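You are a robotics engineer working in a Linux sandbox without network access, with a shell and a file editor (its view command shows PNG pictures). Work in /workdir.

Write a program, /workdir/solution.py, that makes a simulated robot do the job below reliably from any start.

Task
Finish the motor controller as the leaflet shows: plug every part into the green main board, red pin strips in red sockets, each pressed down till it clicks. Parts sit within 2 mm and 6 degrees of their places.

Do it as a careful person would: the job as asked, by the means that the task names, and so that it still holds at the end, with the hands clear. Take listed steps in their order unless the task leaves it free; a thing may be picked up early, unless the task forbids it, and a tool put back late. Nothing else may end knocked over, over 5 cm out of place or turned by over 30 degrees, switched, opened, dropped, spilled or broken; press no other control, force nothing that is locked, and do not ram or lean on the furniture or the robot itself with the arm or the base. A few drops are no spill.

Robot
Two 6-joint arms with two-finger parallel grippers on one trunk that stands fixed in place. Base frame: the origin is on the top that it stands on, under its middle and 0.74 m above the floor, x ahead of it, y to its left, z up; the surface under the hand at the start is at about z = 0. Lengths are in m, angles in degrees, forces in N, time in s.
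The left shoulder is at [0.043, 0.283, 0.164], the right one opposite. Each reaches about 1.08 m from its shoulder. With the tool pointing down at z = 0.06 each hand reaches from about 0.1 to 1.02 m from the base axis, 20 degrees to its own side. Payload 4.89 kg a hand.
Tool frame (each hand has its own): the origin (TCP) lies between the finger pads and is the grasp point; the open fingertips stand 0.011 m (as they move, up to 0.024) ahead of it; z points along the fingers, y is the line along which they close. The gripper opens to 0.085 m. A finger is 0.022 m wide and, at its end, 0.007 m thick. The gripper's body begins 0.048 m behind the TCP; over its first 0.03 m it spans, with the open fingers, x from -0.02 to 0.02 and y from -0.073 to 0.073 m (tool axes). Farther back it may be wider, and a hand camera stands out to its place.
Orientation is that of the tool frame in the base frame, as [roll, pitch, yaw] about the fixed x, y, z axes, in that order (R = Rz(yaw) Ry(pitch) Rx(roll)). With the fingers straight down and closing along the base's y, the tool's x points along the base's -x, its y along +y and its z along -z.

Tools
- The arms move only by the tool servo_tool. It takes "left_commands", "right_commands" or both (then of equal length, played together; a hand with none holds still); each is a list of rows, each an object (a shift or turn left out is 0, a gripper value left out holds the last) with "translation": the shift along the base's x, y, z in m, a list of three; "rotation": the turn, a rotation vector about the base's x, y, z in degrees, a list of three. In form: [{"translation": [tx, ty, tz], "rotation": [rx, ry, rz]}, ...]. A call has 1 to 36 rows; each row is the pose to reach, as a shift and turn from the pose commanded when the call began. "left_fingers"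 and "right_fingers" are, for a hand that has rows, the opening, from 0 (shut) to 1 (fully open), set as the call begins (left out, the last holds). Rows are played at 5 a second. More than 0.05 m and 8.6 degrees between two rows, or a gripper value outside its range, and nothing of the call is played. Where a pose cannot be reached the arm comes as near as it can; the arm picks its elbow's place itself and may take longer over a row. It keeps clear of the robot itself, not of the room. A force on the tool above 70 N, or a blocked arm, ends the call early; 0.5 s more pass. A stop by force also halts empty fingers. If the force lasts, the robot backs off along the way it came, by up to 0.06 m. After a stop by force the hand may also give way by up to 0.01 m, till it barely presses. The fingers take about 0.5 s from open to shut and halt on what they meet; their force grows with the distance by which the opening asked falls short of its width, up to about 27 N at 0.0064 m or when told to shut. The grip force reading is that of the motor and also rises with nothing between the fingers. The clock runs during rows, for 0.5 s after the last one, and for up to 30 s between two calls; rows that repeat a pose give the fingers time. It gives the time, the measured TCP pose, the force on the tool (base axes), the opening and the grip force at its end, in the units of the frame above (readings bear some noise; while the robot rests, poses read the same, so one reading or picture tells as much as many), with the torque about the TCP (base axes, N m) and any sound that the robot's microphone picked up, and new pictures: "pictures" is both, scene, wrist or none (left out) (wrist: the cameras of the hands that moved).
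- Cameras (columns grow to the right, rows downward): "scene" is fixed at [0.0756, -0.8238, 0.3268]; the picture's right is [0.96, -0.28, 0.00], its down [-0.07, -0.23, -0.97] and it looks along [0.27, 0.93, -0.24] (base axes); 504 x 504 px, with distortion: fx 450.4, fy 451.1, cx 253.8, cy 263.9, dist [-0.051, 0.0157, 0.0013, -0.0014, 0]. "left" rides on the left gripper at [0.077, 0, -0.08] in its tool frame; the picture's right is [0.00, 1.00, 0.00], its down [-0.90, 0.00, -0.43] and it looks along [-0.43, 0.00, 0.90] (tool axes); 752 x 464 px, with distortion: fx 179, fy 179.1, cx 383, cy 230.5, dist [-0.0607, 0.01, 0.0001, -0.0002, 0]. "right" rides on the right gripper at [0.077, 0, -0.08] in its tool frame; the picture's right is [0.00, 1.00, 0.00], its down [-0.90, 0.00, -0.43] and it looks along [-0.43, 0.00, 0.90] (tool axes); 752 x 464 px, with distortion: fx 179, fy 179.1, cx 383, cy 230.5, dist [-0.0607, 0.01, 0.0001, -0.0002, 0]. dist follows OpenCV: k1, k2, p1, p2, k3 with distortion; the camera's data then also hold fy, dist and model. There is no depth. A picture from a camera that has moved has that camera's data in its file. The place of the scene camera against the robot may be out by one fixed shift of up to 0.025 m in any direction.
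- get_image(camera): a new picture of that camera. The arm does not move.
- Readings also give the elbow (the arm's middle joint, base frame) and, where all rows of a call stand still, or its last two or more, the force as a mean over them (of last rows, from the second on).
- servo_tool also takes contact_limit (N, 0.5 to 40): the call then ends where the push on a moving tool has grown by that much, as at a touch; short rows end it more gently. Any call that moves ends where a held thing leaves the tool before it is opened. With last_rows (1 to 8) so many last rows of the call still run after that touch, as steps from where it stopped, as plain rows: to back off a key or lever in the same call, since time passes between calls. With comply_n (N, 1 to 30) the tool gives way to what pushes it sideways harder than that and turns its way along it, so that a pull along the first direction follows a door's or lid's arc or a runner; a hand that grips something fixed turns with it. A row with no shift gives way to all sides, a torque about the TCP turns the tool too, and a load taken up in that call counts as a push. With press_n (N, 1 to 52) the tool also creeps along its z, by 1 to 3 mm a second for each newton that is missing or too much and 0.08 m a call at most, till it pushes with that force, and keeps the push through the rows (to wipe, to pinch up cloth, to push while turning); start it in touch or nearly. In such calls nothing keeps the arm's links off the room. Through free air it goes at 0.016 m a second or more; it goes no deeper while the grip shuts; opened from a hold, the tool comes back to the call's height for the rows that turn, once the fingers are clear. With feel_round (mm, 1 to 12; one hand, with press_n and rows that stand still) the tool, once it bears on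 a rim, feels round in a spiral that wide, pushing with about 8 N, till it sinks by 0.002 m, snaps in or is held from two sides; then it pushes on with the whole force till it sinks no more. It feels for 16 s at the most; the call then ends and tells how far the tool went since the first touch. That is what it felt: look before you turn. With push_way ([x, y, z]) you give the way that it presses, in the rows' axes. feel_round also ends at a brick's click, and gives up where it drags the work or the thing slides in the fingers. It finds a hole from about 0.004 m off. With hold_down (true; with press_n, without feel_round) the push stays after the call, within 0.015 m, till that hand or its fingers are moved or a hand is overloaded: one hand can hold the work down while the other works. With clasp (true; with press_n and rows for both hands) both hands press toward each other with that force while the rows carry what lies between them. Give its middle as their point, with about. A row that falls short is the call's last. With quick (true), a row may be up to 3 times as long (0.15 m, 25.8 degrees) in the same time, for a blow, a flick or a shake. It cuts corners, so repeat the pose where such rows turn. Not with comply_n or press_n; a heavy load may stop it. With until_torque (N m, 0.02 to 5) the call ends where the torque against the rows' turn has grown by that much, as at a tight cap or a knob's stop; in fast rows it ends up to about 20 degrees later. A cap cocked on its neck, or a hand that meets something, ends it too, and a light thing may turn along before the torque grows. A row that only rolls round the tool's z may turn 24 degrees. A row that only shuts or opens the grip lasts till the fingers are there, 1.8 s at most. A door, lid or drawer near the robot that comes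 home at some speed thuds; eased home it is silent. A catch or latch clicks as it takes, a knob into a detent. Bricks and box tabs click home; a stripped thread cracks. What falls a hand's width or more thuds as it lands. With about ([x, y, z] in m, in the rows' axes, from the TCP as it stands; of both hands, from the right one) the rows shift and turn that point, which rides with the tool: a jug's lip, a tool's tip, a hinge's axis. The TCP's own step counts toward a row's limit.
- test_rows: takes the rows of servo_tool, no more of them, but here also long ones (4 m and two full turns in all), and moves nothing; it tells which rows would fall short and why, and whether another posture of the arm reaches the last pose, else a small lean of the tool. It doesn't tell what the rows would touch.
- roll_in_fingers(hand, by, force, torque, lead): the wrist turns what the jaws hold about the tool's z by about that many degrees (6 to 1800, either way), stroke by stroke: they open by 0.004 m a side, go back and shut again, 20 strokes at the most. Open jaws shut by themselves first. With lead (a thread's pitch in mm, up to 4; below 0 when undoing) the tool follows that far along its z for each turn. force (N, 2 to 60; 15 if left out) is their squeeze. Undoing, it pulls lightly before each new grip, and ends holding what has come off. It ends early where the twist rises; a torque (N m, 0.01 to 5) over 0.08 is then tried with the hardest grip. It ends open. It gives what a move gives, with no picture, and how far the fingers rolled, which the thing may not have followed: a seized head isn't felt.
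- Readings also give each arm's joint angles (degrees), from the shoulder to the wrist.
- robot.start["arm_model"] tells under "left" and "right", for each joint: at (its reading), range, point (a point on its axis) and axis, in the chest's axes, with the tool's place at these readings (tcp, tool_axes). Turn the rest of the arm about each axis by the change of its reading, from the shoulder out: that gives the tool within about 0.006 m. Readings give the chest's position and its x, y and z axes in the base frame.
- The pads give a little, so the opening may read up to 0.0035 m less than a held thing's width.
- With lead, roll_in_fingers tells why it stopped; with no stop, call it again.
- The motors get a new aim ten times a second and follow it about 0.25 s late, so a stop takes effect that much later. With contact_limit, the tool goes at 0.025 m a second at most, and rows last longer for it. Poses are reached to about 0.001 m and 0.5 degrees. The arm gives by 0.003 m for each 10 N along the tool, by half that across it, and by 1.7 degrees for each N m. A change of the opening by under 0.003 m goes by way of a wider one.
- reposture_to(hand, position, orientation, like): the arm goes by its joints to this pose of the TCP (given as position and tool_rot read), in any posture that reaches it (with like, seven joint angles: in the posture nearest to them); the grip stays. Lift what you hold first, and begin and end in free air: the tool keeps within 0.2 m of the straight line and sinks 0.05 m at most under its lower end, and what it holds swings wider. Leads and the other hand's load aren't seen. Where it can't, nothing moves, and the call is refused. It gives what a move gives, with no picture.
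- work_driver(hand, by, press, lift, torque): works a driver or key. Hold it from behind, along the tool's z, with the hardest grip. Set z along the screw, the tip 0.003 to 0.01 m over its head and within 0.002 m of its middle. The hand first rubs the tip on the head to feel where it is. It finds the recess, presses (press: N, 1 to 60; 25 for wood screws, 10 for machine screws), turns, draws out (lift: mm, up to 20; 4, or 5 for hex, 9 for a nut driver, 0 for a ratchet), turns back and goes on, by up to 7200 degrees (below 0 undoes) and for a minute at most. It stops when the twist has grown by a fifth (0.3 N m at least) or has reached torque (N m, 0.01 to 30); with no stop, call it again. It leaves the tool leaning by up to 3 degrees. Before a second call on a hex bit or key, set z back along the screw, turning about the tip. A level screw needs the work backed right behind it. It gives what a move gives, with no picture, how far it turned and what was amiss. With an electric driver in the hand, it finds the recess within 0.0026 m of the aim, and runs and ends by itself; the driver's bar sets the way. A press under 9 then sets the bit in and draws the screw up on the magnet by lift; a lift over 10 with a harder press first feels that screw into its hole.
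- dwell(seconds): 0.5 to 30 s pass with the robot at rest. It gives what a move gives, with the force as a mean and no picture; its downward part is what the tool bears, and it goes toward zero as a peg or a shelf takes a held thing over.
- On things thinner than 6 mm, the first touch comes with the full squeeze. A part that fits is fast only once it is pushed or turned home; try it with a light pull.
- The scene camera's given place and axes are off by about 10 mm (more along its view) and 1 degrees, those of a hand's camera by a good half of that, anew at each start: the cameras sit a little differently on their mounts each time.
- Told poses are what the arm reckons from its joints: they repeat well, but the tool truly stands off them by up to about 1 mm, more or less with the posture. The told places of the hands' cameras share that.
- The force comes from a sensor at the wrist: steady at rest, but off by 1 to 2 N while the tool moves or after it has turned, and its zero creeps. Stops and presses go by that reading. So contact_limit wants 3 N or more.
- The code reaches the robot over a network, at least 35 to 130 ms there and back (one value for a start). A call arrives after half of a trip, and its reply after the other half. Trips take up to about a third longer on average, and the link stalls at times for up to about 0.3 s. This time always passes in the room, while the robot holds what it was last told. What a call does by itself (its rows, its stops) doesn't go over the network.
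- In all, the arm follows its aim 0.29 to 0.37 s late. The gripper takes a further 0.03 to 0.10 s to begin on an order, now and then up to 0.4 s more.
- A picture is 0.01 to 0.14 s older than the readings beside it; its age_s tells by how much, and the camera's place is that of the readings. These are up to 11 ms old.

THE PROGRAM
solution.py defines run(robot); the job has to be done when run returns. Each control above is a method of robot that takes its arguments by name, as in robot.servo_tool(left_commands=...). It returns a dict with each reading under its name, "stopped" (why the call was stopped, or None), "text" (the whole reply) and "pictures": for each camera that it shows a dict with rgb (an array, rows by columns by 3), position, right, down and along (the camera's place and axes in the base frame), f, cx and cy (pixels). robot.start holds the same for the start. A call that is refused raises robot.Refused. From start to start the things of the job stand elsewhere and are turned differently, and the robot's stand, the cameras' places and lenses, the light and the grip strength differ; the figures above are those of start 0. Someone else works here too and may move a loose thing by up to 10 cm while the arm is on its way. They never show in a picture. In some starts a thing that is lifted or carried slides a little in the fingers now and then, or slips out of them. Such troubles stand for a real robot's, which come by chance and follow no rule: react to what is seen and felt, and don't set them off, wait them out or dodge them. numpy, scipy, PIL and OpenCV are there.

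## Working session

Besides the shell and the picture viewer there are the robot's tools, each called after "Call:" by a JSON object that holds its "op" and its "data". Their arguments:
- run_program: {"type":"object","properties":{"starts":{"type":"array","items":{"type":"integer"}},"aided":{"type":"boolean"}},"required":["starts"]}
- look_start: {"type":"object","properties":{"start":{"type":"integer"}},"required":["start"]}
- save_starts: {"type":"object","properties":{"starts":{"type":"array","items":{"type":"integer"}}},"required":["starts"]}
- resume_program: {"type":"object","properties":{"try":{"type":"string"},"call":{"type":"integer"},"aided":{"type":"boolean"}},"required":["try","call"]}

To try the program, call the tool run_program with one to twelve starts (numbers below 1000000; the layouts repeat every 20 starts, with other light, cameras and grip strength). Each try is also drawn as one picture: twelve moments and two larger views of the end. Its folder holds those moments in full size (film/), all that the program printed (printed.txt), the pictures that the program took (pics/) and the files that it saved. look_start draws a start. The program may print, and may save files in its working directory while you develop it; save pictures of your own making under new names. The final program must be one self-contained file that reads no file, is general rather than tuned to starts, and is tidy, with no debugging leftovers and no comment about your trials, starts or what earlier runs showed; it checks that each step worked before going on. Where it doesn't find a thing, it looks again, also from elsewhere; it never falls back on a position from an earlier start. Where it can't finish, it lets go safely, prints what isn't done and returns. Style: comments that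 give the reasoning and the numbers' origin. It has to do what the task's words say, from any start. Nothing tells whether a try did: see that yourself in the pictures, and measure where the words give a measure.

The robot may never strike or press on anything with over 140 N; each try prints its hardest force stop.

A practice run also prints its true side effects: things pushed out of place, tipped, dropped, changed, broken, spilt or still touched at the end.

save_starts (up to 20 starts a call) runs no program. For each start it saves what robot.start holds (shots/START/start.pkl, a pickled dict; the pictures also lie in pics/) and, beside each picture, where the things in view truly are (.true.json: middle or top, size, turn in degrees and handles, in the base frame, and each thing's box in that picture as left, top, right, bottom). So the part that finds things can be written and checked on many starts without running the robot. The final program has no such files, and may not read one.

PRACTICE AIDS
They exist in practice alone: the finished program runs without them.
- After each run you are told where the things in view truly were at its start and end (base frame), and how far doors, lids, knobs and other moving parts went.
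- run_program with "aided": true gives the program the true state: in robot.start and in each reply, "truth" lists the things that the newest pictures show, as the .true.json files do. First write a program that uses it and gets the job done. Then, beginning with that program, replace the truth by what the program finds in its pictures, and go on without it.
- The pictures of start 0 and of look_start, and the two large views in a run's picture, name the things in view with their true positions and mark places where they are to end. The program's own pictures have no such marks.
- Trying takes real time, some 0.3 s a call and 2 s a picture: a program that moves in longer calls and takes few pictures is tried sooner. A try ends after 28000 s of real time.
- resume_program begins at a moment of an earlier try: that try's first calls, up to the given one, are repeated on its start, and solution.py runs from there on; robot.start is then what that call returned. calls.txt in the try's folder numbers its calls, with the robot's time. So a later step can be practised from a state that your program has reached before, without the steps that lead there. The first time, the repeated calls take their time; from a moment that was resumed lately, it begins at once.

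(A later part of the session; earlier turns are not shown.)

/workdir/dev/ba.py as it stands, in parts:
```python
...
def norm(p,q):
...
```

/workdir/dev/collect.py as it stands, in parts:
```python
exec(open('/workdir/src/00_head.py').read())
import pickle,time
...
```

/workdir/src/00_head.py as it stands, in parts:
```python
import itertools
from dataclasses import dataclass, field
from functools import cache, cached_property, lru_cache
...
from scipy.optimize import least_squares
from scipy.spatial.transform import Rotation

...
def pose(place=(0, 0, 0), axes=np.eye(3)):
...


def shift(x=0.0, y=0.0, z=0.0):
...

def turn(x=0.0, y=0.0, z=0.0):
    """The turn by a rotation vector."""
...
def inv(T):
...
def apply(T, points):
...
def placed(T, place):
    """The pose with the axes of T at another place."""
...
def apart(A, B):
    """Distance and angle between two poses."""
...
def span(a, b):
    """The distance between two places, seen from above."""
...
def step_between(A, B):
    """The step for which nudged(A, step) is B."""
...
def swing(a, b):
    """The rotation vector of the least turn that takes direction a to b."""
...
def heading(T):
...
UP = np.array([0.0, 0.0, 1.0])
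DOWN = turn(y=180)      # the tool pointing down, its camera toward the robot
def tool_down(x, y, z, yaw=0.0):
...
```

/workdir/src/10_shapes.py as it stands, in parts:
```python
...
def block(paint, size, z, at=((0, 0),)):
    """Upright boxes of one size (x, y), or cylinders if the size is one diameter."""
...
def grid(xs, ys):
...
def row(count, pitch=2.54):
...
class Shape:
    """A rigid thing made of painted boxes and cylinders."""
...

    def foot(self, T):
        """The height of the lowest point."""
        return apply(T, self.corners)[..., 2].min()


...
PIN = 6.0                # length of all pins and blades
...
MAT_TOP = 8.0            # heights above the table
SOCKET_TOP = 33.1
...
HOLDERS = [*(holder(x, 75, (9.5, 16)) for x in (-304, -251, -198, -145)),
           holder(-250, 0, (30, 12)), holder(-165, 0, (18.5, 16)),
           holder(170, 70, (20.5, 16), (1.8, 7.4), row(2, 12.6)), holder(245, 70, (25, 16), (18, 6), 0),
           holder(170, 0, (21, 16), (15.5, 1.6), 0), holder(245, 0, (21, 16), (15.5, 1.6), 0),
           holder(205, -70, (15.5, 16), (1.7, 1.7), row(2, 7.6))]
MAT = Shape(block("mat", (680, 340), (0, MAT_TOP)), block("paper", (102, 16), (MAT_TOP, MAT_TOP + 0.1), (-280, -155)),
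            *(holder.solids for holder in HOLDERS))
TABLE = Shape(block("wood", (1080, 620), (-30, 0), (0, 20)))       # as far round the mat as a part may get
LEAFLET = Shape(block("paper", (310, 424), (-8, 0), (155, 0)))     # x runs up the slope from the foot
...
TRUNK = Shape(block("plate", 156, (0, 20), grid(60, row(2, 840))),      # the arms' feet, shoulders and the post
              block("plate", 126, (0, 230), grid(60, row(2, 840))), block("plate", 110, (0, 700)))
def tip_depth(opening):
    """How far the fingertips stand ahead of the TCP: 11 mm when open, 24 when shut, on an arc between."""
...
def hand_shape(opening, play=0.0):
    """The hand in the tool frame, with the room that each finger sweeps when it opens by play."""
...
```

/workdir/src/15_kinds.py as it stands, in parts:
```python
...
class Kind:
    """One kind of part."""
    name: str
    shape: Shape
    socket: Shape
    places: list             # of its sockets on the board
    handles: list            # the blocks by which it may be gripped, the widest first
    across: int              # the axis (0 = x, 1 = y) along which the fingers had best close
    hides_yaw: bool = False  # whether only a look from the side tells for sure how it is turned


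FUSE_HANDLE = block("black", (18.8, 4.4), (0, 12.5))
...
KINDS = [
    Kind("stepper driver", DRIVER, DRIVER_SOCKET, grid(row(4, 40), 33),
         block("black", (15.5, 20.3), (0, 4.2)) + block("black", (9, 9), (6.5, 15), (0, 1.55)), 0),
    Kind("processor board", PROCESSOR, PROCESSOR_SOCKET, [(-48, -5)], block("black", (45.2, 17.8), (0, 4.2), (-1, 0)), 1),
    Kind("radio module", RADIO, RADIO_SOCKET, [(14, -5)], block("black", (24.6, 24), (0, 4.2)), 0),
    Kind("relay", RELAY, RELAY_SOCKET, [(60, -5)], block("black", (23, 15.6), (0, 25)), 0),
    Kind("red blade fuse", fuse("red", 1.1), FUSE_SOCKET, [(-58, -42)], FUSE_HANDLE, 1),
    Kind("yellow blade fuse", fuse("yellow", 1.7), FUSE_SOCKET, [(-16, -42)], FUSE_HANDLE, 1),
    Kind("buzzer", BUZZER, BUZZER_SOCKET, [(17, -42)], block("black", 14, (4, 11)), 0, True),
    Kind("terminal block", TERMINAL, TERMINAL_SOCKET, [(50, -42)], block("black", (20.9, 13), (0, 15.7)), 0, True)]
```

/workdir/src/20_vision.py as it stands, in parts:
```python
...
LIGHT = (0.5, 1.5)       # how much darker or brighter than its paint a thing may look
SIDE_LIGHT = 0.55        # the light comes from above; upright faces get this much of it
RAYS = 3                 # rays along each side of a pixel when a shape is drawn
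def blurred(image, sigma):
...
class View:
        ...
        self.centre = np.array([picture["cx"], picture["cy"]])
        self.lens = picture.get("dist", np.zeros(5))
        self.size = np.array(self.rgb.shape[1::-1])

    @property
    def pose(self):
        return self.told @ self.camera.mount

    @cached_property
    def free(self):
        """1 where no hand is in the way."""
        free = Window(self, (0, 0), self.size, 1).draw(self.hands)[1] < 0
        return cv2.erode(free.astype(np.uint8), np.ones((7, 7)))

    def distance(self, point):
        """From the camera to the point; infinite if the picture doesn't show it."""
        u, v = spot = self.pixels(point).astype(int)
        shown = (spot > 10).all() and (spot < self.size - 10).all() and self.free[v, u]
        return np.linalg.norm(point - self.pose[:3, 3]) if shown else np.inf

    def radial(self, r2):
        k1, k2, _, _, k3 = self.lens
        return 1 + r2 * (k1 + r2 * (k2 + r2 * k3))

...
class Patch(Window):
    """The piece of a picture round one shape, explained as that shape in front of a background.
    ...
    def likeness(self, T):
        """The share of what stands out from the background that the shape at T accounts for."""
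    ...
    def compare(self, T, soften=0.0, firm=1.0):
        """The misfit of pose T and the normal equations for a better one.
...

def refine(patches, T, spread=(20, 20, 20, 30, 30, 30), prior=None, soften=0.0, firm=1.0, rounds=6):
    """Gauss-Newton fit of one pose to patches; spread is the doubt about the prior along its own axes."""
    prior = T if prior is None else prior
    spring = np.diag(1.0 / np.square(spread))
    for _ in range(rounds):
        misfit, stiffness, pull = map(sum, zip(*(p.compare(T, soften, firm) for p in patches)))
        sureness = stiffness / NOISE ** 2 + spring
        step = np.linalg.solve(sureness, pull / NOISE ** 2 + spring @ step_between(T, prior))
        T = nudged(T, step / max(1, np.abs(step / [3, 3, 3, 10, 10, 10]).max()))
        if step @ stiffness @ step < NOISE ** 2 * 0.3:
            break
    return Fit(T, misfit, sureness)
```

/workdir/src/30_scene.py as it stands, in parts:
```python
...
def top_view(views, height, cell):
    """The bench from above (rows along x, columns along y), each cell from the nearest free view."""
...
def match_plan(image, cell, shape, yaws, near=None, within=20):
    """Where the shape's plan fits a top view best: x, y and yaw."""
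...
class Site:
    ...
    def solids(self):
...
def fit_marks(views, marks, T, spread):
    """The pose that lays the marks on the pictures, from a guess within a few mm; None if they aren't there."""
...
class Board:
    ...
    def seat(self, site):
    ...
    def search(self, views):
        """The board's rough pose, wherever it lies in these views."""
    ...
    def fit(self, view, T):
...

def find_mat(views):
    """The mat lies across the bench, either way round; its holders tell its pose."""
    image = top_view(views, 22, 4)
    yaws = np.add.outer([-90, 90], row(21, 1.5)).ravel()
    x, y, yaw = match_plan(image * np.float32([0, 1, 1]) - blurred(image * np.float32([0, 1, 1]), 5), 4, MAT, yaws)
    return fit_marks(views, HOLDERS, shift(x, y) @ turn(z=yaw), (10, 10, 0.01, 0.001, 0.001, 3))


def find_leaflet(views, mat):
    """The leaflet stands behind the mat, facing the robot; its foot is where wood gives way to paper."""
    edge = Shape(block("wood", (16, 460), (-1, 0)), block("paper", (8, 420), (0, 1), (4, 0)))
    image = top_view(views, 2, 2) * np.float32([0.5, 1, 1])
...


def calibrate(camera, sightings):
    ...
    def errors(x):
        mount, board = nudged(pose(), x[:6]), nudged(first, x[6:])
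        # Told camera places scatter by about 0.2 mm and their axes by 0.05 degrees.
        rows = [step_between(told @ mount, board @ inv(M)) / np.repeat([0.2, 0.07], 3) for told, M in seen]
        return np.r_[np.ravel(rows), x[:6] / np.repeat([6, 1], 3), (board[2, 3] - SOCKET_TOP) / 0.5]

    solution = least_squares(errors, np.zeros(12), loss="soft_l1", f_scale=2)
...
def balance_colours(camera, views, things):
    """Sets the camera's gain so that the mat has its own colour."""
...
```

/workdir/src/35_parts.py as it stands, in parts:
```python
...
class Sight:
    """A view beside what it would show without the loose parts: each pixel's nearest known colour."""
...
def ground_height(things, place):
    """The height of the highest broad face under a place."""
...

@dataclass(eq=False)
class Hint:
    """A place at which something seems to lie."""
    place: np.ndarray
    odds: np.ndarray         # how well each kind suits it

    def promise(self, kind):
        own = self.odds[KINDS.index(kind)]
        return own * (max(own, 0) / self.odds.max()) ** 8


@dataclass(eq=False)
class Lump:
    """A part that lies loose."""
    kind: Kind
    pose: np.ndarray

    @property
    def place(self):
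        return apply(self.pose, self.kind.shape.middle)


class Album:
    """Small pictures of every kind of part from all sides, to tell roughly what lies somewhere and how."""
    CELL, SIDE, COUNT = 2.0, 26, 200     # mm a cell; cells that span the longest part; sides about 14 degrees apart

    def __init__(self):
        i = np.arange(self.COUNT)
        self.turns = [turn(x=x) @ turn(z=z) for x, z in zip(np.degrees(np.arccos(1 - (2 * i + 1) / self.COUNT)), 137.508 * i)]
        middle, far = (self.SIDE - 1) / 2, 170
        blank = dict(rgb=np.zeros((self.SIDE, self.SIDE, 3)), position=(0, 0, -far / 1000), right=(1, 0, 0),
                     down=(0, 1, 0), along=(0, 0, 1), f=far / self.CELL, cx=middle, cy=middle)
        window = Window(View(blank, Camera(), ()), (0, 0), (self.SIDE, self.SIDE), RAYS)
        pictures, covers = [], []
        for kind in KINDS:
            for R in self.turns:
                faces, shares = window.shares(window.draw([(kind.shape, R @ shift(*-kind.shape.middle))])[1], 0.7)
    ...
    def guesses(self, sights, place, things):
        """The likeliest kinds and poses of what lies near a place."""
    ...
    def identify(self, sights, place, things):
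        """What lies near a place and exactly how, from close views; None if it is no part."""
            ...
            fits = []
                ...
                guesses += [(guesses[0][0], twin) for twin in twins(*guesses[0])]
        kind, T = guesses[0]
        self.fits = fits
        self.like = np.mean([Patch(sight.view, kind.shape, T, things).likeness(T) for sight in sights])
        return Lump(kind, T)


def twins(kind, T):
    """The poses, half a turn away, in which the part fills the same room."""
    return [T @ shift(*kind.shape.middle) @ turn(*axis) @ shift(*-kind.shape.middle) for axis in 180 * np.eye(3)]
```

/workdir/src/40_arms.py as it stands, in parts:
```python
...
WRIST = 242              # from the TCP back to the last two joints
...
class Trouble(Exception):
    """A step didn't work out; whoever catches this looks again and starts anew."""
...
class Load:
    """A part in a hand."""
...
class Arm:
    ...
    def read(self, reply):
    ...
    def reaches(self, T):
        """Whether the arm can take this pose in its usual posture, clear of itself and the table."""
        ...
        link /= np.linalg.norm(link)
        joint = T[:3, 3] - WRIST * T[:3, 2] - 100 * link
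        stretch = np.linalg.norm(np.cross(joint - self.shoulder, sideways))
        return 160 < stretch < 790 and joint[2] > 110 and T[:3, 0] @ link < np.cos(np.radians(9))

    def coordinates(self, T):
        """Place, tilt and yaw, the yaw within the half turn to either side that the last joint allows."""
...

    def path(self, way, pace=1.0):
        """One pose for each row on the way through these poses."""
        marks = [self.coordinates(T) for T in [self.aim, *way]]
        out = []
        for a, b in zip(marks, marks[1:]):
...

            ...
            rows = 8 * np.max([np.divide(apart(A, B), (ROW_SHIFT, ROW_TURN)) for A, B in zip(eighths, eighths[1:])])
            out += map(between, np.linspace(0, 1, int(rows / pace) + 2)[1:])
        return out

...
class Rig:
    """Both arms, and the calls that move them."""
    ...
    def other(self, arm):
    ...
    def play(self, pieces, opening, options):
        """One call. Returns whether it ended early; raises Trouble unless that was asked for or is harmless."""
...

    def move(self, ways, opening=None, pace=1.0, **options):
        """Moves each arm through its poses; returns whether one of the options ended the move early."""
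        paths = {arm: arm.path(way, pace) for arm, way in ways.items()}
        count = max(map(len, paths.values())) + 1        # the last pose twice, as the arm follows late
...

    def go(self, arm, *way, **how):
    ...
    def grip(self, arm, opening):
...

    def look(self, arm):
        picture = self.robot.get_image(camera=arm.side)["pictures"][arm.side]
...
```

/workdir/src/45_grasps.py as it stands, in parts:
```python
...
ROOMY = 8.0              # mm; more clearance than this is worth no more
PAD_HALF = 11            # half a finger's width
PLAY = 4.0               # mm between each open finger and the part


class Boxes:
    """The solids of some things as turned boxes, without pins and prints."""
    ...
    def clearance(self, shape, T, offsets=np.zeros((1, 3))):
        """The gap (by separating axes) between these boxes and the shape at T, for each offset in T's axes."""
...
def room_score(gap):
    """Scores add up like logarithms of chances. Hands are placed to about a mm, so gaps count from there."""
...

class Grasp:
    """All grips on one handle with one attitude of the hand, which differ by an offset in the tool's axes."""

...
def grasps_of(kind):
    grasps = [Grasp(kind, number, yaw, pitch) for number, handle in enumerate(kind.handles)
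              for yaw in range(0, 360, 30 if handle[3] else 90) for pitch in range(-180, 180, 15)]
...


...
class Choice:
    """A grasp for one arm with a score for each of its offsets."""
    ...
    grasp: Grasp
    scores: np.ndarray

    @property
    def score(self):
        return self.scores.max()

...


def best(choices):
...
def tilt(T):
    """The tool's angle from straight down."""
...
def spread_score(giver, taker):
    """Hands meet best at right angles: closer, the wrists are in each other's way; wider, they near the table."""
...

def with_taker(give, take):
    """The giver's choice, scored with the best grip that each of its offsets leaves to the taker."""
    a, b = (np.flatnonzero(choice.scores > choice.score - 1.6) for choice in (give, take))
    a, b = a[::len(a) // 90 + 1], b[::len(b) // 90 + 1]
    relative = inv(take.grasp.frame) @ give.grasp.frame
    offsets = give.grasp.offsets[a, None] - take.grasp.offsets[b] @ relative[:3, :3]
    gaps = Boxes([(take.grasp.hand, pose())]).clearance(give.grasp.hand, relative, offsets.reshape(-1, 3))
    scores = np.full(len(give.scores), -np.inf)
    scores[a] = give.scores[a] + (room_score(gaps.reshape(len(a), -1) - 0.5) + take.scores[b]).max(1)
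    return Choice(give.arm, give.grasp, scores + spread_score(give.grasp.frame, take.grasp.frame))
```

```bash
cd /workdir && python3 - <<'EOF'
def edit(p,*pairs):
    s=open(p).read()
    for a,b in pairs:
        if isinstance(a,tuple):
            i=s.index(a[0]);j=s.index(a[1],i) if a[1] else len(s);s=s[:i]+b+s[j:]
        else:
            assert s.count(a)==1,(p,a,s.count(a));s=s.replace(a,b)
    open(p,'w').write(s)
import inspect
open('dev/ed.py','w').write('''def edit(p,*pairs):
    import glob
    p=glob.glob('/workdir/src/%s*'%p)[0] if p[0].isdigit() else p
    s=open(p).read()
    for a,b in pairs:
        if isinstance(a,tuple):
            i=s.index(a[0]);j=s.index(a[1],i+1) if a[1] else len(s);s=s[:i]+b+s[j:]
        else:
            assert s.count(a)==1,(p,a,s.count(a));s=s.replace(a,b)
    open(p,'w').write(s)
''')
edit('src/00_head.py',("import itertools\n","import copy\nimport itertools\nfrom collections import Counter\n"),
 ("from scipy.spatial.transform","from scipy.spatial import ConvexHull\nfrom scipy.spatial.transform"))
edit('src/10_shapes.py',
 ('''    def foot(self, T):''','''    @cached_property
    def sides(self):
        """The outward normals of the faces on which it can lie, the largest first."""
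        hull = ConvexHull(self.corners.reshape(-1, 3))
        a, b, c = hull.points[hull.simplices.T]
        return hull.equations[np.argsort(-np.linalg.norm(np.cross(b - a, c - a), axis=1)), :3]

    def foot(self, T):'''))
edit('src/15_kinds.py',
 ('''    hides_yaw: bool = False  # whether only a look from the side tells for sure how it is turned
''','''    hides_yaw: bool = False  # whether only a look from the side tells for sure how it is turned
    reversible: bool = False  # whether it is the same after half a turn
'''),
 ('[(-58, -42)], FUSE_HANDLE, 1)','[(-58, -42)], FUSE_HANDLE, 1, reversible=True)'),
 ('[(-16, -42)], FUSE_HANDLE, 1)','[(-16, -42)], FUSE_HANDLE, 1, reversible=True)'),
 ('(4, 11)), 0, True)','(4, 11)), 0, hides_yaw=True, reversible=True)'),
 ('(0, 15.7)), 0, True)','(0, 15.7)), 0, hides_yaw=True)'))
edit('src/20_vision.py',
 ('''    def distance(self, point):''','''    def masked(self, thing):
        """The same view, with one more thing in the way."""
        view = copy.copy(self)
        view.hands = self.hands + [thing]
        return view

    def distance(self, point):'''),
 (('def refine(','    for _ in range(rounds)'),'''def refine(patches, T, spread, prior=None, soften=0.0, firm=1.0, rounds=6, frame=None):
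    """Gauss-Newton fit of one pose to patches; spread is the doubt about the prior along its own or a frame's axes."""
    prior = T if prior is None else prior
    axes = np.eye(6) if frame is None else np.kron(np.eye(2), (inv(prior) @ frame)[:3, :3])
    spring = axes / np.square(spread) @ axes.T
'''))
edit('src/30_scene.py',
 (('def find_mat(views)','def find_leaflet'),'''def search_mat(views):
    """The mat lies across the bench, either way round; the hue of its holders tells its rough pose."""
    image = top_view(views, 22, 4) * np.float32([0, 1, 1])
    x, y, yaw = match_plan(image - blurred(image, 5), 4, MAT, np.add.outer([-90, 90], row(21, 1.5)).ravel())
    return shift(x, y) @ turn(z=yaw)


def find_mat(views):
    return fit_marks(views, HOLDERS, search_mat(views), (10, 10, 0.01, 0.001, 0.001, 3))


'''),
 ('''        # Told camera places scatter by about 0.2 mm and their axes by 0.05 degrees.
        rows = [step_between(told @ mount, board @ inv(M)) / np.repeat([0.2, 0.07], 3) for told, M in seen]
        return np.r_[np.ravel(rows), x[:6] / np.repeat([6, 1], 3), (board[2, 3] - SOCKET_TOP) / 0.5]
''','''        # Told places are off by about 0.5 mm from posture to posture; mounts by some 6 mm and 0.5 degrees.
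        rows = [step_between(board, told @ mount @ M) / np.repeat([0.5, 0.1], 3) for told, M in seen]
        return np.r_[np.ravel(rows), x[:6] / np.repeat([6, 0.5], 3), (board[2, 3] - SOCKET_TOP) / 0.4]
'''))
edit('src/35_parts.py',
 (('''        kind, T = guesses[0]
''','def twins'),'''        kind, T = guesses[0]
        self.fits = fits
        self.like = np.mean([Patch(sight.view, kind.shape, T, things).likeness(T) for sight in sights])
        return Lump(kind, settled(kind, T, things)) if self.like > 0.38 else None


def settled(kind, T, things):
    """A pose that nearly has the part lie flat on the ground, made exact."""
    middle = apply(T, kind.shape.middle)
    for side in kind.shape.sides @ T[:3, :3].T:
        flat = shift(*middle) @ turn(*swing(side, -UP)) @ shift(*-middle) @ T
        rise = ground_height(things, middle) - kind.shape.foot(flat)
        if apart(T, flat)[1] < 8 and abs(rise) < 2:
            return shift(z=rise) @ flat
    return T


def locate(view, kind, guess, things, frame, spread, steady, light=LIGHT):
    """A part's pose near a guess, from one view; None if it isn't there.

    One view says little about distance, so the part is put where it hasn't moved in the direction steady.
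    """
    T = guess
    for soften, margin, fine in ((1.5, 10, 1), (0.3, 5, RAYS)):
        patch = Patch(view, kind.shape, T, things, margin, fine, light)
        T = refine([patch], T, spread, guess, soften, 0.03 + soften / 5, frame=frame).pose
    locate.last = patch, T, patch.likeness(T)
    if patch.likeness(T) < 0.3:
        return None
    middle = apply(T, kind.shape.middle)
    ray = middle - view.pose[:3, 3]
    return shift(*ray * ((apply(guess, kind.shape.middle) - middle) @ steady) / (ray @ steady)) @ T


def read_yaw(kind, shows, things):
    """How far a held part is turned about its z from where it was thought to be, from (view, guess) pairs."""
    yaws = np.arange(-90, 90, 3) if kind.reversible else np.array([0, 180])
    misfits = np.zeros(len(yaws))
    for view, T in shows:
        for soften, margin in ((4.0, 20), (1.5, 10)):
            patch = Patch(view, kind.shape, T, things, margin, 1, SHADE)
            T = refine([patch], T, (3, 3, 3, 2, 2, 0.01), soften=soften, firm=0.1).pose
        patch = Patch(view, kind.shape, T, things, 6, 2, SHADE)
        misfits += [patch.compare(T @ turn(z=yaw), 0.7, 0.3)[0] for yaw in yaws]
    read_yaw.last = misfits
    return yaws[misfits.argmin()]


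'''))
edit('src/20_vision.py',('''SIDE_LIGHT = ''','''SHADE = (0.2, 1.5)       # the same between the fingers
SIDE_LIGHT = '''))
edit('src/40_arms.py',
 ('''        return 160 < stretch < 790 and joint[2] > 110 and T[:3, 0] @ link < np.cos(np.radians(9))
''','''        return (160 < stretch < 790 and span(wrist, self.shoulder) > 235 and joint[2] > 110
                and T[:3, 0] @ link < np.cos(np.radians(9)))     # the last joint lacks 10 degrees of a full turn
'''),
 ('''        joint = T[:3, 3] - WRIST * T[:3, 2] - 100 * link
''','''        wrist = T[:3, 3] - WRIST * T[:3, 2]
        joint = wrist - 100 * link
'''),
 ('''    def path(self, way, pace=1.0):
        """One pose for each row on the way through these poses."""
        marks = [self.coordinates(T) for T in [self.aim, *way]]
''','''    def raised(self, T):
        """The pose, lifted till hand and load pass over everything on the mat."""
        foot = min(hand_shape(30).foot(T), self.load.kind.shape.foot(T @ self.load.pose) if self.load else np.inf)
        return shift(z=max(0, CARRY - foot)) @ T

    def path(self, way):
        """One pose for each row on the way from the first of these poses through the others."""
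        marks = [self.coordinates(T) for T in way]
'''),
 ('int(rows / pace) + 2','int(rows) + 2'),
 ('def move(self, ways, opening=None, pace=1.0, **options)','def move(self, ways, opening=None, **options)'),
 ('arm.path(way, pace)','arm.path([arm.aim, *way])'),
 ('''GIVE = ''','''CARRY = 68               # a seated relay, the tallest thing on the mat, ends 10 mm lower
GIVE = '''),
 ('''    def look(self, arm):''','''    def press(self, arm, force, **feel):
        """Pushes straight down, and takes the push off again so that the hand won't lunge when it lets go."""
        before = arm.force[2]
        stopped = self.play({arm: [arm.aim] * 5}, None, dict(press_n=force, push_way=[0, 0, -1], **feel))
        if not stopped:
            arm.aim = shift(z=-GIVE * max(0, arm.force[2] - before)) @ arm.pose
            self.go(arm, arm.pose)

    def look(self, arm):'''))
edit('src/45_grasps.py',
 (('class Grasp:','@cache'),'''@dataclass(eq=False)
class Grasp:
    """All grips on one handle with one attitude of the hand, which differ by an offset in the tool's axes."""
    frame: np.ndarray        # the tool in the part's frame
    width: float
    offsets: np.ndarray
    scores: np.ndarray

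    def gaps(self, boxes, part, play):
        """The room that the boxes leave to each grip on the part at that pose."""
        return boxes.clearance(hand_shape(self.width, play), part @ self.frame, self.offsets)


def grasp_on(kind, number, yaw, pitch):
    _, low, high, is_round = kind.handles[number]
    axis = 1 if is_round else 1 - yaw // 90 % 2
    size = high - low
    frame = shift(*(low + high) / 2) @ turn(z=yaw) @ turn(y=pitch) @ DOWN @ shift(z=-tip_depth(size[axis]))

    # A grip is the better the more of the handle's face the pads cover, less their rounded corners.
    face = np.array([4 if is_round else size[1 - axis], 0, size[2]])
    points = apply(inv(turn(y=pitch) @ DOWN), np.insert(grid(row(12), row(12)), 1, 0, axis=1) * face / 12)
    depth = points[:, 2].max()
    offsets = np.insert(grid(row(25, 1.5), np.arange(1.5 - depth, depth + 3, 0.6)), 1, 0, axis=1)
    side, tip = PAD_HALF - np.abs(points[:, 0] - offsets[:, :1]), offsets[:, 2:] - points[:, 2]
    covered = np.clip(np.minimum(np.minimum(side, tip), (side + tip - 3) * 0.7), 0, 1).mean(1)
    share = covered * max(1, face[0] * face[2] / 110)
    offsets, share = offsets[share > 0.25], share[share > 0.25]
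    scores = np.log(np.minimum(share, 1)) - 0.3 * (offsets[:, 0] / PAD_HALF) ** 2 - 0.01 * offsets[:, 2]
    grasp = Grasp(frame, size[axis], offsets, scores - 0.6 * (axis != kind.across and not is_round))
    if number:               # the fingers have to stay clear of the wider handles
        grasp.scores += room_score(grasp.gaps(Boxes([(Shape(kind.handles[:number]), pose())]), pose(), PLAY) - 1.5)
    return grasp


'''),
 (('    grasps = [Grasp(','@dataclass\nclass Choice'),'''    return [grasp_on(kind, number, yaw, pitch) for number, handle in enumerate(kind.handles)
            for yaw in range(0, 360, 30 if handle[3] else 90) for pitch in range(-180, 180, 15)]


'''),
 ('''    scores: np.ndarray

    @property
    def score''','''    scores: np.ndarray
    taker: "Choice" = None   # to whom the part is then handed

    @property
    def score'''),
 ('''PLAY = 4.0               # mm between each open finger and the part
''','''PLAY = 4.0               # mm between each open finger and a part that is to be taken
LET_GO = 2.0             # the same for a part that has been put down
'''),
 (('def with_taker',None),'''def with_taker(give, take):
    """The giver's choice, scored with the best grip that each of its offsets leaves to the taker."""
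    a, b = (np.flatnonzero(choice.scores > choice.score - 1.6) for choice in (give, take))
    a, b = a[::len(a) // 90 + 1], b[::len(b) // 90 + 1]
    taker = Boxes([(hand_shape(take.grasp.width, PLAY), pose())])
    relative = inv(take.grasp.frame) @ give.grasp.frame
    offsets = give.grasp.offsets[a, None] - take.grasp.offsets[b] @ relative[:3, :3]
    gaps = taker.clearance(hand_shape(give.grasp.width, LET_GO), relative, offsets.reshape(-1, 3))
    pairs = np.full((len(give.scores), len(take.scores)), -np.inf)
    pairs[np.ix_(a, b)] = room_score(gaps.reshape(len(a), -1) - 0.5)
    pairs += give.scores[:, None] + take.scores + spread_score(give.grasp.frame, take.grasp.frame) - HANDOVER
    return Choice(give.arm, give.grasp, pairs.max(1), Choice(take.arm, take.grasp, pairs.max(0), take.taker))
'''),
 ('''PAD_HALF = ''','''HANDOVER = 0.8           # what a change of hands takes off a plan's score
PAD_HALF = '''))
EOF
cat > src/50_bench.py <<'EOF'


# ------------------------------------------------------------------ the bench

SLIM = 25                # an opening with which the fingers hide little
KEEP_OUT = Shape(block("plate", 170, (0, 250), grid(60, row(2, 840))), block("plate", 140, (0, 700)))


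class Bench:
    """What is known of the things on the table, the ways between them, and the looking that keeps it true."""

    def __init__(self, rig):
        self.rig, self.board, self.album = rig, Board(), Album()
        self.mat = self.leaflet = None
        self.walls = Boxes([(KEEP_OUT, pose())])
        self.lumps, self.hints, self.duds = [], [], []
        self.surveys = 0

    def things(self, but=None):
        return [(TABLE, self.mat), (MAT, self.mat), (LEAFLET, self.leaflet), (TRUNK, pose()),
                (self.board.shape(), self.board.pose), *((lump.kind.shape, lump.pose) for lump in self.lumps if lump is not but)]

    # ---- ways

    def allows(self, arm, T):
        """Whether the arm reaches the pose, clear of the trunk, the other arm's shoulder and the leaflet."""
        shoulder = self.rig.other(arm).shoulder
        return (arm.reaches(T) and min(span(apply(T, (0, 0, z)), shoulder) for z in (0, -WRIST)) > 280
                and self.walls.clearance(hand_shape(30), T)[0] > 3)

    def travel(self, arm, goal, opening=None, alone=True):
        """Up, across and down to a pose; with alone, the other arm first gets out of the way."""
        if alone:
            self.park(self.rig.other(arm))
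        start, end = arm.raised(arm.aim), arm.raised(goal)
        hubs = [tool_down(x, y * arm.sign, z) for x, y, z in ((400, 200, 110), (420, 100, 250))]
        for via in ([], *([placed(T, hub[:3, 3]) for T in (start, end)] for hub in hubs), hubs[1:]):
            across = [arm.raised(T) for T in arm.path([start, *via, end])]
            if all(self.allows(arm, T) for T in across[1:]):
                return self.rig.go(arm, start, *across, goal, opening=opening)
        raise Trouble("there is no free way for the arm")

    def park(self, arm):
        if apart(arm.aim, arm.rest)[0] > 5:
            self.travel(arm, arm.rest, alone=False)

    def vantage(self, arm, x, y, z):
        """The nearest pose, ahead of this place or behind it, in which the hand may point down."""
        for dx in sorted(range(-90, 300, 15), key=abs):
            if self.allows(arm, tool_down(x + dx, y, z)):
                return tool_down(x + dx, y, z)
        raise Trouble("there is no place to look from")

    # ---- looking

    def look_with_both(self, x, y, z, between):
        arms = self.rig.arms
        self.rig.move({arm: [self.vantage(arm, x, y + arm.sign * between / 2, z)] for arm in arms}, SLIM)
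        return [self.rig.look(arm) for arm in arms]

    def tour(self, mat):
        """Eight views that cover the mat and the table round it, from other places each time."""
        dx, dy, z = ((0, 0, 140), (-40, 60, 160), (20, -60, 190))[self.surveys % 3]
        self.surveys += 1
        return [view for x, y in ((170, 110), (-60, 110), (-60, -110), (170, -110))
                for view in self.look_with_both(mat[0, 3] + x + dx, mat[1, 3] + y + dy, z, 440)]

    def calibrate(self, arm, board):
        """Learns a camera's mount from the board, seen with the hand turned and leaning; returns the board's pose."""
        sightings = []
        for yaw, roll, aside in ((-110, 0, 0), (-60, 22, 50), (-20, 0, -70), (20, -22, 50), (70, 0, 0)):
            T = arm.raised(shift(*board[:3, 3]) @ turn(x=roll * arm.sign) @ turn(z=yaw * arm.sign) @ tool_down(45, aside, 60))
            if self.allows(arm, T):
                self.travel(arm, T)
                view = self.rig.look(arm)
                seen = self.board.fit(view, self.board.search([view]))
                sightings += [] if seen is None else [(view, seen)]
        if len(sightings) < 3:
            raise Trouble("the main board wasn't found")
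        return calibrate(arm.camera, sightings)

    def learn(self, attempt):
        """Finds board, mat and leaflet. The first look is from high up, as the leaflet's place isn't known yet."""
        views = self.look_with_both(450 - 40 * attempt, 0, 250, 560 - 80 * attempt)
        board = self.board.search(views)
        for arm in self.rig.arms:
            self.board.pose = board = self.calibrate(arm, board)
            self.park(arm)
        views = self.tour(search_mat(views))
        self.mat = find_mat(views)
        if self.mat is None:
            raise Trouble("the mat wasn't found")
        self.leaflet = find_leaflet(views, self.mat)
        self.walls = Boxes([(KEEP_OUT, pose()), (LEAFLET, self.leaflet)])
        for arm in self.rig.arms:
            balance_colours(arm.camera, views, self.things())
        self.take_stock(views)

    def in_front(self, place):
        """Whether a place on the table is not one that the leaflet hides."""
        _, across, ahead = apply(inv(self.leaflet), place)
        return ahead > 0 or abs(across) > LEAFLET.size[1] / 2

    def take_stock(self, views):
        self.lumps = []
        things = self.things()
        self.hints = self.album.hints((Sight(view, things) for view in views), self.in_front)

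    def survey(self):
        """Forgets the loose parts and looks at the whole table anew."""
        for arm in self.rig.arms:
            self.park(arm)
        views = self.tour(self.mat)
        self.follow_board(views)
        self.take_stock(views)

    def follow_board(self, views):
        """The board lies loose: finds it where it was, or else wherever it has got to."""
        for lost in (False, True):
            guess = self.board.search(views) if lost else self.board.pose
            found = self.board.fit(min(views, key=lambda view: span(view.pose[:3, 3], guess[:3, 3])), guess)
            if found is not None:
                self.board.pose = found
                return
        raise Trouble("the main board isn't in sight")

    def examine(self, place):
        """Looks closely, from two sides, at what lies at a place and near enough to be in the fingers' way."""
        def near(other):
            return span(other, place) < 55 and self.in_front(other)

        self.hints = [hint for hint in self.hints if span(hint.place, place) > 12]
        arm = self.rig.arms[int(place[1] < 0)]
        views = []
        for dy in (55, -55):
            self.travel(arm, self.vantage(arm, place[0] + 15 + 25 * (self.surveys % 2), place[1] + dy * arm.sign, 92), SLIM)
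            views.append(self.rig.look(arm))
        self.lumps = [lump for lump in self.lumps if not near(lump.place)]
        sights = [Sight(view, self.things()) for view in views]
        hints = self.album.hints(sights, near)
        for hint in sorted(hints, key=lambda hint: span(hint.place, place) > 20)[:4]:
            if not self.explained(hint.place) and (span(hint.place, place) < 20 or hint.odds.max() > 0.25):
                lump = self.album.identify(sights, hint.place, self.things())
                if lump and not self.explained(lump.place):
                    self.lumps.append(lump)
        self.hints = [hint for hint in self.hints if not self.explained(hint.place)]
        if not self.explained(place):
            self.duds.append(place)

    def explained(self, place):
        """Whether a known part, loose or seated, is at the place."""
        parts = self.lumps + [Lump(site.kind, self.board.seat(site)) for site in self.board.sites if site.filled]
        return any(span(place, part.place) < part.kind.shape.size.max() / 2 + 1 for part in parts)

    def find(self, kind):
        """A loose part of this kind: the likeliest places first, then from new views and with more patience."""
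        for patience in (4, 6, 10, 0):
            for _ in range(patience + 1):
                known = [lump for lump in self.lumps if lump.kind is kind]
                if known:
                    return known[0]
                if self.hints and _ < patience:
                    self.examine(max(self.hints, key=lambda hint: hint.promise(kind) * 0.05 ** sum(
                        span(hint.place, dud) < 12 for dud in self.duds)).place)
            if patience:
                self.survey()
        raise Trouble("it is nowhere to be seen")

    def clear_places(self):
        """Places on the mat between the arms, those with the most room round them first."""
        boxes = Boxes([(holder, self.mat) for holder in HOLDERS] + self.things()[4:])
        places = apply(self.mat, np.insert(grid(row(21, 25), row(10, 25)), 2, MAT_TOP, axis=1))
        outside = np.abs(np.einsum("bij,pbj->pbi", boxes.axes, (places[:, None] - boxes.centres) * (1, 1, 0))) - boxes.halves
        room = np.linalg.norm(np.maximum(outside, 0), axis=2).min(1)
        return places[np.argsort(np.linalg.norm(places - (380, 0, 0), axis=1) / 5 - np.minimum(room, 50))]
EOF
cat > src/55_planner.py <<'EOF'


# ------------------------------------------------------------------ planning

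HOVER = 30               # how far before a grip the hand takes its last look
MAX_TILT = 52            # beyond this the forearm nears the table


class Planner:
    """Chooses the grips, with a change of hands or two if need be, that bring a part to one socket."""

    def __init__(self, bench, site):
        self.bench, self.site = bench, site
        self.tried = Counter()

    def all_choices(self):
        return [Choice(arm, grasp, grasp.scores - 0.4 * self.tried[arm, grasp])
                for arm in self.bench.rig.arms for grasp in grasps_of(self.site.kind)]

    def judged(self, choices, part, things, play, care):
        """The choices that suit the part at this pose, rescored; care is how much an upright hand matters."""
        (table, mat), (mat_shape, _), *others = things
        ground = Boxes([(Shape(table.solids, mat_shape.solids[:1]), mat)])
        around = Boxes([(Shape(mat_shape.solids[1:]), mat), *others])
        for choice in choices:
            arm, grasp = choice.arm, choice.grasp
            if tilt(part @ grasp.frame) > MAX_TILT:
                continue
            # A light touch of the ground does no harm, so it may be approached more closely.
            room = room_score(grasp.gaps(around, part, play)) + room_score(grasp.gaps(ground, part, play) * 2)
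            choice = Choice(arm, grasp, choice.scores + room)
            T = part @ choice.tool
            if np.isfinite(choice.score) and self.bench.allows(arm, T) and self.bench.allows(arm, T @ shift(z=-HOVER)):
                grazing = max(0, tilt(T @ turn(y=-36)) - 45)       # the camera sees the fingertips 36 degrees off the tool's z
                abroad = max(0, -arm.sign * T[1, 3] - 50)
                choice.scores -= care * ((tilt(T) / 45) ** 2 + (grazing / 25) ** 2) + (abroad / 250) ** 2
                yield choice

    def at_socket(self, choices):
        kind = self.site.kind
        if kind.hides_yaw and not kind.reversible:       # the pads mustn't cover the side that tells its yaw
            choices = [choice for choice in choices if abs(choice.grasp.frame[kind.across, 1]) > 0.9]
        return list(self.judged(choices, self.bench.board.seat(self.site), self.bench.things(self.lump), LET_GO, 0.9))

    @staticmethod
    def handed(givers, takers):
        """Each giver with the best of the few most promising takers that it can meet."""
        takers = sorted(takers, key=lambda choice: -choice.score)
        for give in givers:
            fitting = (take for take in takers
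                       if take.arm is not give.arm and spread_score(give.grasp.frame, take.grasp.frame) > -1)
            if choice := best(with_taker(give, take) for take in itertools.islice(fitting, 6)):
                yield choice

    def plan(self, choices):
        """The best of these ways to hold the part, with the changes of hands that follow it."""
        plans = self.at_socket(choices)
        choices = sorted(choices, key=lambda choice: -choice.score)[:14]
        takers = None
        for handovers in (1, 2):
            if not choices or plans and best(plans).score > choices[0].score - handovers * (HANDOVER + 0.5 * handovers):
                break
            takers = self.at_socket(self.all_choices()) if takers is None else list(self.handed(self.all_choices(), takers))
            plans += self.handed(choices, takers)
        return best(plans)

    def for_lump(self, lump):
        self.lump = lump
        return self.plan(list(self.judged(self.all_choices(), lump.pose, self.bench.things(lump), PLAY, 0.5)))

    def for_load(self, arm):
        """What to do with the part in this hand; a reversible one is reckoned the way round that suits best."""
        load, self.lump = arm.load, None
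        poses = [load.pose, load.pose @ turn(z=180)][:1 + load.kind.reversible]
        choice = self.plan([Choice(arm, Grasp(inv(T), load.width, np.zeros((1, 3)), np.zeros(1)), np.zeros(1)) for T in poses])
        if not choice:
            raise Trouble("it can't be brought to its socket as it is held")
        load.pose = inv(choice.tool)
        return choice

    def meeting(self, tools):
        """A pose of the part in which the two hands stand in a V, low over a clear place of the mat."""
        left, right = (tools[arm][:3, 2] for arm in self.bench.rig.arms)
        y, z = (v / np.linalg.norm(v) for v in (right - left, -right - left))
        upright = pose(axes=[np.cross(y, z), y, z]) @ shift(*-self.site.kind.shape.middle)
        for place, yaw in itertools.product(self.bench.clear_places()[:60], (0, 20, -20)):
            part = shift(*place) @ turn(z=yaw) @ upright
            part = shift(z=max((arm.raised(part @ tool) - part @ tool)[2, 3] for arm, tool in tools.items())) @ part
            if all(self.bench.allows(arm, part @ tool @ shift(z=-back)) for arm, tool in tools.items() for back in (0, 100)):
                return part
        raise Trouble("there is no place for the hands to meet")
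EOF
cat > src/60_job.py <<'EOF'


# ------------------------------------------------------------------ the job

TOUCH = 4                # N, safely above the force sensor's drift in motion
PUSH = 30                # N, enough for the stiffest socket
ATTEMPTS = 5             # at one socket before going on to the next


class Job:
    def __init__(self, robot):
        self.rig = Rig(robot)
        self.bench = Bench(self.rig)
        self.board = self.bench.board

    # ---- taking hold

    def close_on(self, choice, kind, part):
        """Goes the last bit to a grip, shuts the fingers and makes sure by their opening that they have the part."""
        arm, goal = choice.arm, part @ choice.tool
        self.rig.go(arm, goal @ shift(z=2 - HOVER), goal, contact_limit=TOUCH + 1)
        if apart(goal, arm.pose)[0] > 2.5:
            raise Trouble("the fingers met something on their way to it")
        self.rig.grip(arm, 0)
        if abs(arm.opening - choice.grasp.width) > 2.2:
            raise Trouble("the fingers didn't get it as planned")
        # The pads centre and square the part; along them it stays where it was.
        x, _, z = (inv(arm.pose) @ goal)[:3, 3]
        arm.load = Load(kind, shift(x, 0, z) @ inv(choice.tool), arm.opening)

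    def check_load(self, arm, view):
        """Follows the part if it has slid or swung between the pads."""
        load = arm.load
        if abs(arm.opening - load.width) > 2.2:
            raise Trouble("it has shifted in the fingers")
        seen = locate(view, load.kind, arm.pose @ load.pose, self.bench.things(), arm.pose, (2, 0.5, 2, 0.7, 4, 0.7),
                      arm.pose[:3, 0], SHADE)
        if seen is not None:
            load.pose = inv(arm.pose) @ seen

    def pick(self, planner):
        """Finds a part for the socket and lifts it; returns the arm that has it."""
        kind = planner.site.kind
        lump = self.bench.find(kind)
        choice = planner.for_lump(lump)
        if not choice:
            raise Trouble("there is no room to grip it")
        arm = choice.arm
        planner.tried[arm, choice.grasp] += 1
        self.bench.travel(arm, lump.pose @ choice.tool @ shift(z=-HOVER), choice.grasp.width + 2 * PLAY)
        part = locate(self.rig.look(arm), kind, lump.pose, self.bench.things(lump), pose(), (3, 3, 2, 0.3, 0.3, 4), UP)
        if part is None or span(part[:3, 3], lump.pose[:3, 3]) > 5:
            raise Trouble("it no longer lies where it was")
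        self.close_on(choice, kind, part)
        self.bench.lumps.remove(lump)
        self.rig.go(arm, shift(z=10) @ arm.aim, arm.raised(arm.aim))
        self.check_load(arm, self.rig.look(arm))
        return arm

    def hand_over(self, planner, give):
        giver, take, load = give.arm, give.taker, give.arm.load
        part = planner.meeting({giver: give.tool, take.arm: take.tool})
        planner.tried[take.arm, take.grasp] += 1
        self.bench.travel(giver, part @ give.tool)
        self.bench.travel(take.arm, part @ take.tool @ shift(z=-100), take.grasp.width + 2 * PLAY, alone=False)
        self.rig.go(take.arm, part @ take.tool @ shift(z=-HOVER))
        view = self.rig.look(take.arm)
        part = giver.pose @ load.pose
        seen = locate(view, load.kind, part, self.bench.things(), giver.pose, (2, 2, 2, 0.5, 3, 0.5), (part - view.pose)[:3, 3], SHADE)
        self.close_on(take, load.kind, part if seen is None else seen)
        take.arm.load.inspected = load.inspected
        self.let_go(giver, 100)
        self.bench.park(giver)
        self.check_load(take.arm, self.rig.look(take.arm))
        return take.arm

    def let_go(self, arm, back):
        arm.load = None
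        self.rig.grip(arm, arm.opening + 2 * LET_GO)
        self.rig.go(arm, arm.aim @ shift(z=-8), arm.aim @ shift(z=-20), arm.aim @ shift(z=-back))

    def inspect(self, arm):
        """Shows the part to the other hand's camera, side on from 47 mm, to read its yaw off pins or wire holes."""
        looker, load = self.rig.other(arm), arm.load
        closing = heading(inv(load.pose) @ turn(z=90))
        for place in self.bench.clear_places()[:100]:
            middle = shift(*place[:2], 175)
            eye = middle @ turn(x=45 * arm.sign) @ turn(z=-90 * arm.sign) @ DOWN
            way = [eye @ shift(-130, 0, -40), eye @ shift(-75, 0, 33)]       # the looker's fingers pass under the part
            # The gap between the fingers faces the camera, give or take 25 degrees.
            tools = min(([middle @ turn(x=-45 * arm.sign) @ turn(z=half + yaw - closing) @ inv(load.pose) for yaw in (-25, 25)]
                         for half in (0, 180)), key=lambda pair: sum(tilt(T) + 99 * (not self.bench.allows(arm, T)) for T in pair))
            if all(self.bench.allows(looker, T) for T in way) and all(self.bench.allows(arm, T) for T in tools):
                break
        else:
            raise Trouble("there is no place to look at it")
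        self.bench.travel(arm, tools[0])
        self.bench.travel(looker, way[0], 0, alone=False)
        self.rig.go(looker, way[1])
        shows = [(self.rig.look(looker), arm.pose @ load.pose)]
        self.rig.go(arm, tools[1])
        shows.append((self.rig.look(looker), arm.pose @ load.pose))
        self.rig.go(looker, way[0])
        load.pose = load.pose @ turn(z=read_yaw(load.kind, shows, self.bench.things()))
        load.inspected = True

    # ---- plugging in

    def plug(self, arm, site):
        load, rig = arm.load, self.rig

        def above(height):
            return self.board.seat(site) @ shift(z=height) @ inv(load.pose)

        def to_go():
            return (arm.pose - above(0))[2, 3]

        def sight():
            view = rig.look(arm)
            self.bench.follow_board([view.masked((load.kind.shape, arm.pose @ load.pose))])
            self.check_load(arm, view)

        clicks = rig.clicks
        self.bench.travel(arm, above(40))
        sight()
        rig.go(arm, above(40), above(PIN + 7))
        for _ in range(3):
            sight()
            if span(above(0)[:3, 3], arm.pose[:3, 3]) > 5:
                raise Trouble("the board has moved")
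            rig.go(arm, above(PIN + 5), above(-1), contact_limit=TOUCH)
            if rig.clicks == clicks and to_go() > 3.5:
                rig.press(arm, 12, feel_round=2.5)
            if rig.clicks == clicks:
                rig.press(arm, PUSH)
            if rig.clicks > clicks or to_go() < 3.5:
                break
            rig.go(arm, shift(z=7) @ arm.aim)
        else:
            raise Trouble("its pins didn't find the socket")
        self.let_go(arm, 45)
        if rig.clicks == clicks:
            raise Trouble("it didn't click")
        site.filled = True

    def set_down(self, arm):
        """Lays the held part on a clear place of the mat."""
        shape = arm.load.kind.shape
        for place in self.bench.clear_places():
            T = shift(*place - apply(arm.aim @ arm.load.pose, shape.middle)) @ arm.aim
            T = shift(z=MAT_TOP + 0.5 - min(shape.foot(T @ arm.load.pose), hand_shape(arm.opening, LET_GO).foot(T))) @ T
            if self.bench.allows(arm, T):
                self.bench.travel(arm, shift(z=15) @ T)
                self.rig.go(arm, T, contact_limit=TOUCH)
                return self.let_go(arm, HOVER)
        raise Trouble("there is no place to lay it down")

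    def recover(self):
        """Ends with both hands empty and out of the way."""
        for arm in sorted(self.rig.arms, key=lambda arm: arm.load is not None):
            if arm.load:
                self.set_down(arm)
            elif apart(arm.aim, arm.rest)[0] > 5:
                self.let_go(arm, HOVER)
            self.bench.park(arm)

    def fill(self, site):
        planner = Planner(self.bench, site)
        for attempt in range(ATTEMPTS):
            try:
                if self.upset:
                    self.recover()
                    self.bench.survey()
                    self.upset = False
                arm = self.pick(planner)
                for _ in range(5):
                    choice = planner.for_load(arm)
                    if choice.taker:
                        arm = self.hand_over(planner, choice)
                    elif site.kind.hides_yaw and not arm.load.inspected:
                        self.inspect(arm)
                    else:
                        return self.plug(arm, site)
                raise Trouble("no grip on it suits the socket")
            except Trouble as trouble:
                print(f"{site.kind.name}: {trouble}")
                self.upset = True

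    def run(self):
        self.upset = False
        self.bench.learn(0)
        for site in self.board.sites:
            self.fill(site)
        self.recover()


def run(robot):
    Job(robot).run()
EOF
cat > dev/t9.py <<'EOF'
# offline planner test on the 20 layouts
exec(open('/workdir/dev/lib.py').read())
import json
def kind_of(t): return next((k for k in KINDS if k.name in t['name']),None)
class R: pass
def layout(s,A=[]):
    th={}
    for f in glob.glob(f'/workdir/shots/{s}/pics/*.true.json'):
        for t in json.load(open(f))['things']: th[(t['name'],tuple(t['centre']))]=t
    th=list(th.values());r=R();r.start=pickle.load(open(f'/workdir/shots/{s}/start.pkl','rb'))
    global Album;Album=lambda:None
    b=Bench(Rig(r));g=lambda w:next((t for t in th if w in t['name']),None);c=lambda t:np.array(t['centre'])*1e3
    L=g('leaflet');b.leaflet=shift(c(L)[0]-96,c(L)[1])@turn(z=L['yaw']+90)@turn(y=-60);M=g('work mat')
    b.mat=shift(*(c(M)[:2] if M else (375,c(L)[1])))@turn(z=M['yaw'] if M else -90);B=g('main');b.board.pose=shift(*c(B)[:2],SOCKET_TOP)@turn(z=B['yaw'])
    b.walls=Boxes([(KEEP_OUT,pose()),(LEAFLET,b.leaflet)])
    for t in th:
        if k:=kind_of(t):
            T=shift(*c(t))@turn(z=t['yaw'])@turn(x=t['tilt'])@shift(*-k.shape.middle);T=shift(z=max(t['foot_top_z'][0]*1e3,ground_height(b.things(),c(t)))-k.shape.foot(T))@T;b.lumps.append(Lump(k,T))
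    return b
def desc(c,P):
    f=c.grasp.frame;return '%s%s%.0f/%.0f'%(c.arm.side[0].upper(),'xyz'[abs(f[:3,1]).argmax()],c.grasp.width,tilt(P@f))
if __name__=='__main__':
  for s in map(int,sys.argv[1:]):
    b=layout(s);print(s,end=': ');t0=time.time()
    for site in b.board.sites:
        l=[l for l in b.lumps if l.kind is site.kind][0];p=Planner(b,site);c=p.for_lump(l);txt='NONE'
        if c:
            txt=desc(c,l.pose);d=c
            while d.taker:
                try: p.meeting({d.arm:d.tool,d.taker.arm:d.taker.tool})
                except Trouble: txt+='NOMEET'
                d=d.taker;txt+='>'+desc(d,pose())
            txt+='(%.1f)'%c.score
        if not c or c.score<-.8 or len(sys.argv)<4: print(site.kind.name[:3],txt,end=' ')
        b.lumps.remove(l);site.filled=True
    print('t%.0f'%(time.time()-t0))
EOF
python3 dev/t9.py 0 5; python3 dev/t9.py 1 2 3 4 6 7 8 9 10 11 12 13 14 15 16 17 18 19
```

```text
0: ste Lx9/0(-0.4) ste Rx9/0(-0.5) ste Lx9/0(-0.4) ste Rx9/0(-0.4) pro Rx45/0(-1.6) rad Ly24/0(-2.2) rel Lx23/0>Rx23/0(-1.4) red Rx19/4>Ly4/0(-4.5) yel Rx19/4>Ly4/0(-4.5) buz Ry14/0(0.0) ter Rx21/15(-0.5) t10
5: ste Lx9/0(-0.6) ste Lx9/0(-0.4) ste Lx9/0(-0.4) ste Lx9/0(-1.1) pro Lx45/0(-1.6) rad Ly24/0(-2.2) rel Lx23/15>Rx23/15(-2.0) red Rx19/4>Ly4/0(-4.5) yel Ry4/2(-0.4) buz Ry14/0(0.0) ter Rx21/0(-0.2) t8
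1: pro Lx45/0(-1.6) rad NONE rel Rx23/0>Lx23/0(-1.3) red Rx19/4>Ly4/0(-4.5) yel NONE t11
2: pro Lx45/1(-2.3) rad Ly24/0(-2.2) red NONE yel NONE t36
3: pro Lx45/0(-1.6) rad Ly24/0(-2.2) red Rx19/4>Ly4/0(-4.6) yel Rx19/4>Ly4/0(-4.5) t5
4: pro Lx45/0(-1.7) rad Ly24/0(-2.2) red Rx19/4>Ly4/0(-4.5) yel Rx19/4>Ly4/0(-4.5) t4
6: ste Lx16/19>Rx9/0(-2.4) pro Lx45/0(-1.6) rad Ly24/0(-2.2) red Lx19/4>Ry4/0(-4.5) yel Rx19/4>Ly4/0(-4.5) t4
7: pro Lx45/0(-1.6) rad Ly24/0(-2.2) red Rx19/4>Ly4/0(-4.5) yel Rx19/4>Ly4/0(-4.5) t4
8: pro Lx45/3>Rx45/0(-3.9) rad Lx25/4>Rx25/105>Ly24/0(-7.9) red Rx19/4>Ly4/0(-4.5) yel Rx19/4>Ly4/0(-4.5) t16
9: ste Lx16/16>Rx9/0(-2.4) pro Lx45/0(-1.6) rad Rx25/0>Lx25/90>Ry24/0(-7.1) red Rx19/4>Ly4/0(-4.5) yel Rx19/4>Ly4/0(-4.5) t20
10: pro Lx45/0(-1.6) rad Ly24/0(-2.2) red NONE yel NONE t17
11: ste Lx9/0(-1.1) pro Lx45/0(-1.7) rad Ly24/0(-2.2) red Rx19/4>Ly4/0(-4.5) yel Rx19/4>Ly4/0(-4.5) t4
12: pro Lx45/0(-1.6) rad Ly24/0(-2.2) red Lx19/4>Ry4/0(-4.5) yel Rx19/4>Ly4/0(-4.5) t4
13: ste Lx9/0(-1.2) pro Lx45/0(-1.6) rad Ly24/0(-2.2) red NONE yel Rx19/4>Ly4/0(-4.5) t4
14: pro Lx45/0(-2.9) rad Ry24/0(-2.3) red Lx19/4>Ry4/0(-4.5) yel Rx19/4>Ly4/0(-4.5) t4
15: pro Lx45/0(-1.6) rad Lx25/15(-2.9) red Rx19/4>Ly4/15(-5.3) yel Rx19/4>Ly4/0(-4.5) t5
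16: pro Lx45/0(-1.6) rad Ly24/0(-2.2) red Rx19/4>Ly4/0(-4.5) yel Rx19/4>Ly4/0(-4.5) t4
17: pro Lx45/6(-1.5) rad Ly24/0(-2.2) red Rx19/4>Ly4/0(-4.7) yel Rx19/4>Ly4/0(-4.5) t4
18: pro Rx45/0(-1.6) rad Ly24/0(-2.3) rel Rx23/0>Lx23/0(-1.7) red Rx19/4>Ly4/0(-4.7) yel Lx19/4>Ry4/15(-5.0) t9
19: pro Lx45/0(-1.6) rad Ly24/0(-2.2) red Rx19/4>Ly4/0(-4.5) yel Rx19/4>Ly4/0(-4.5) t4
```

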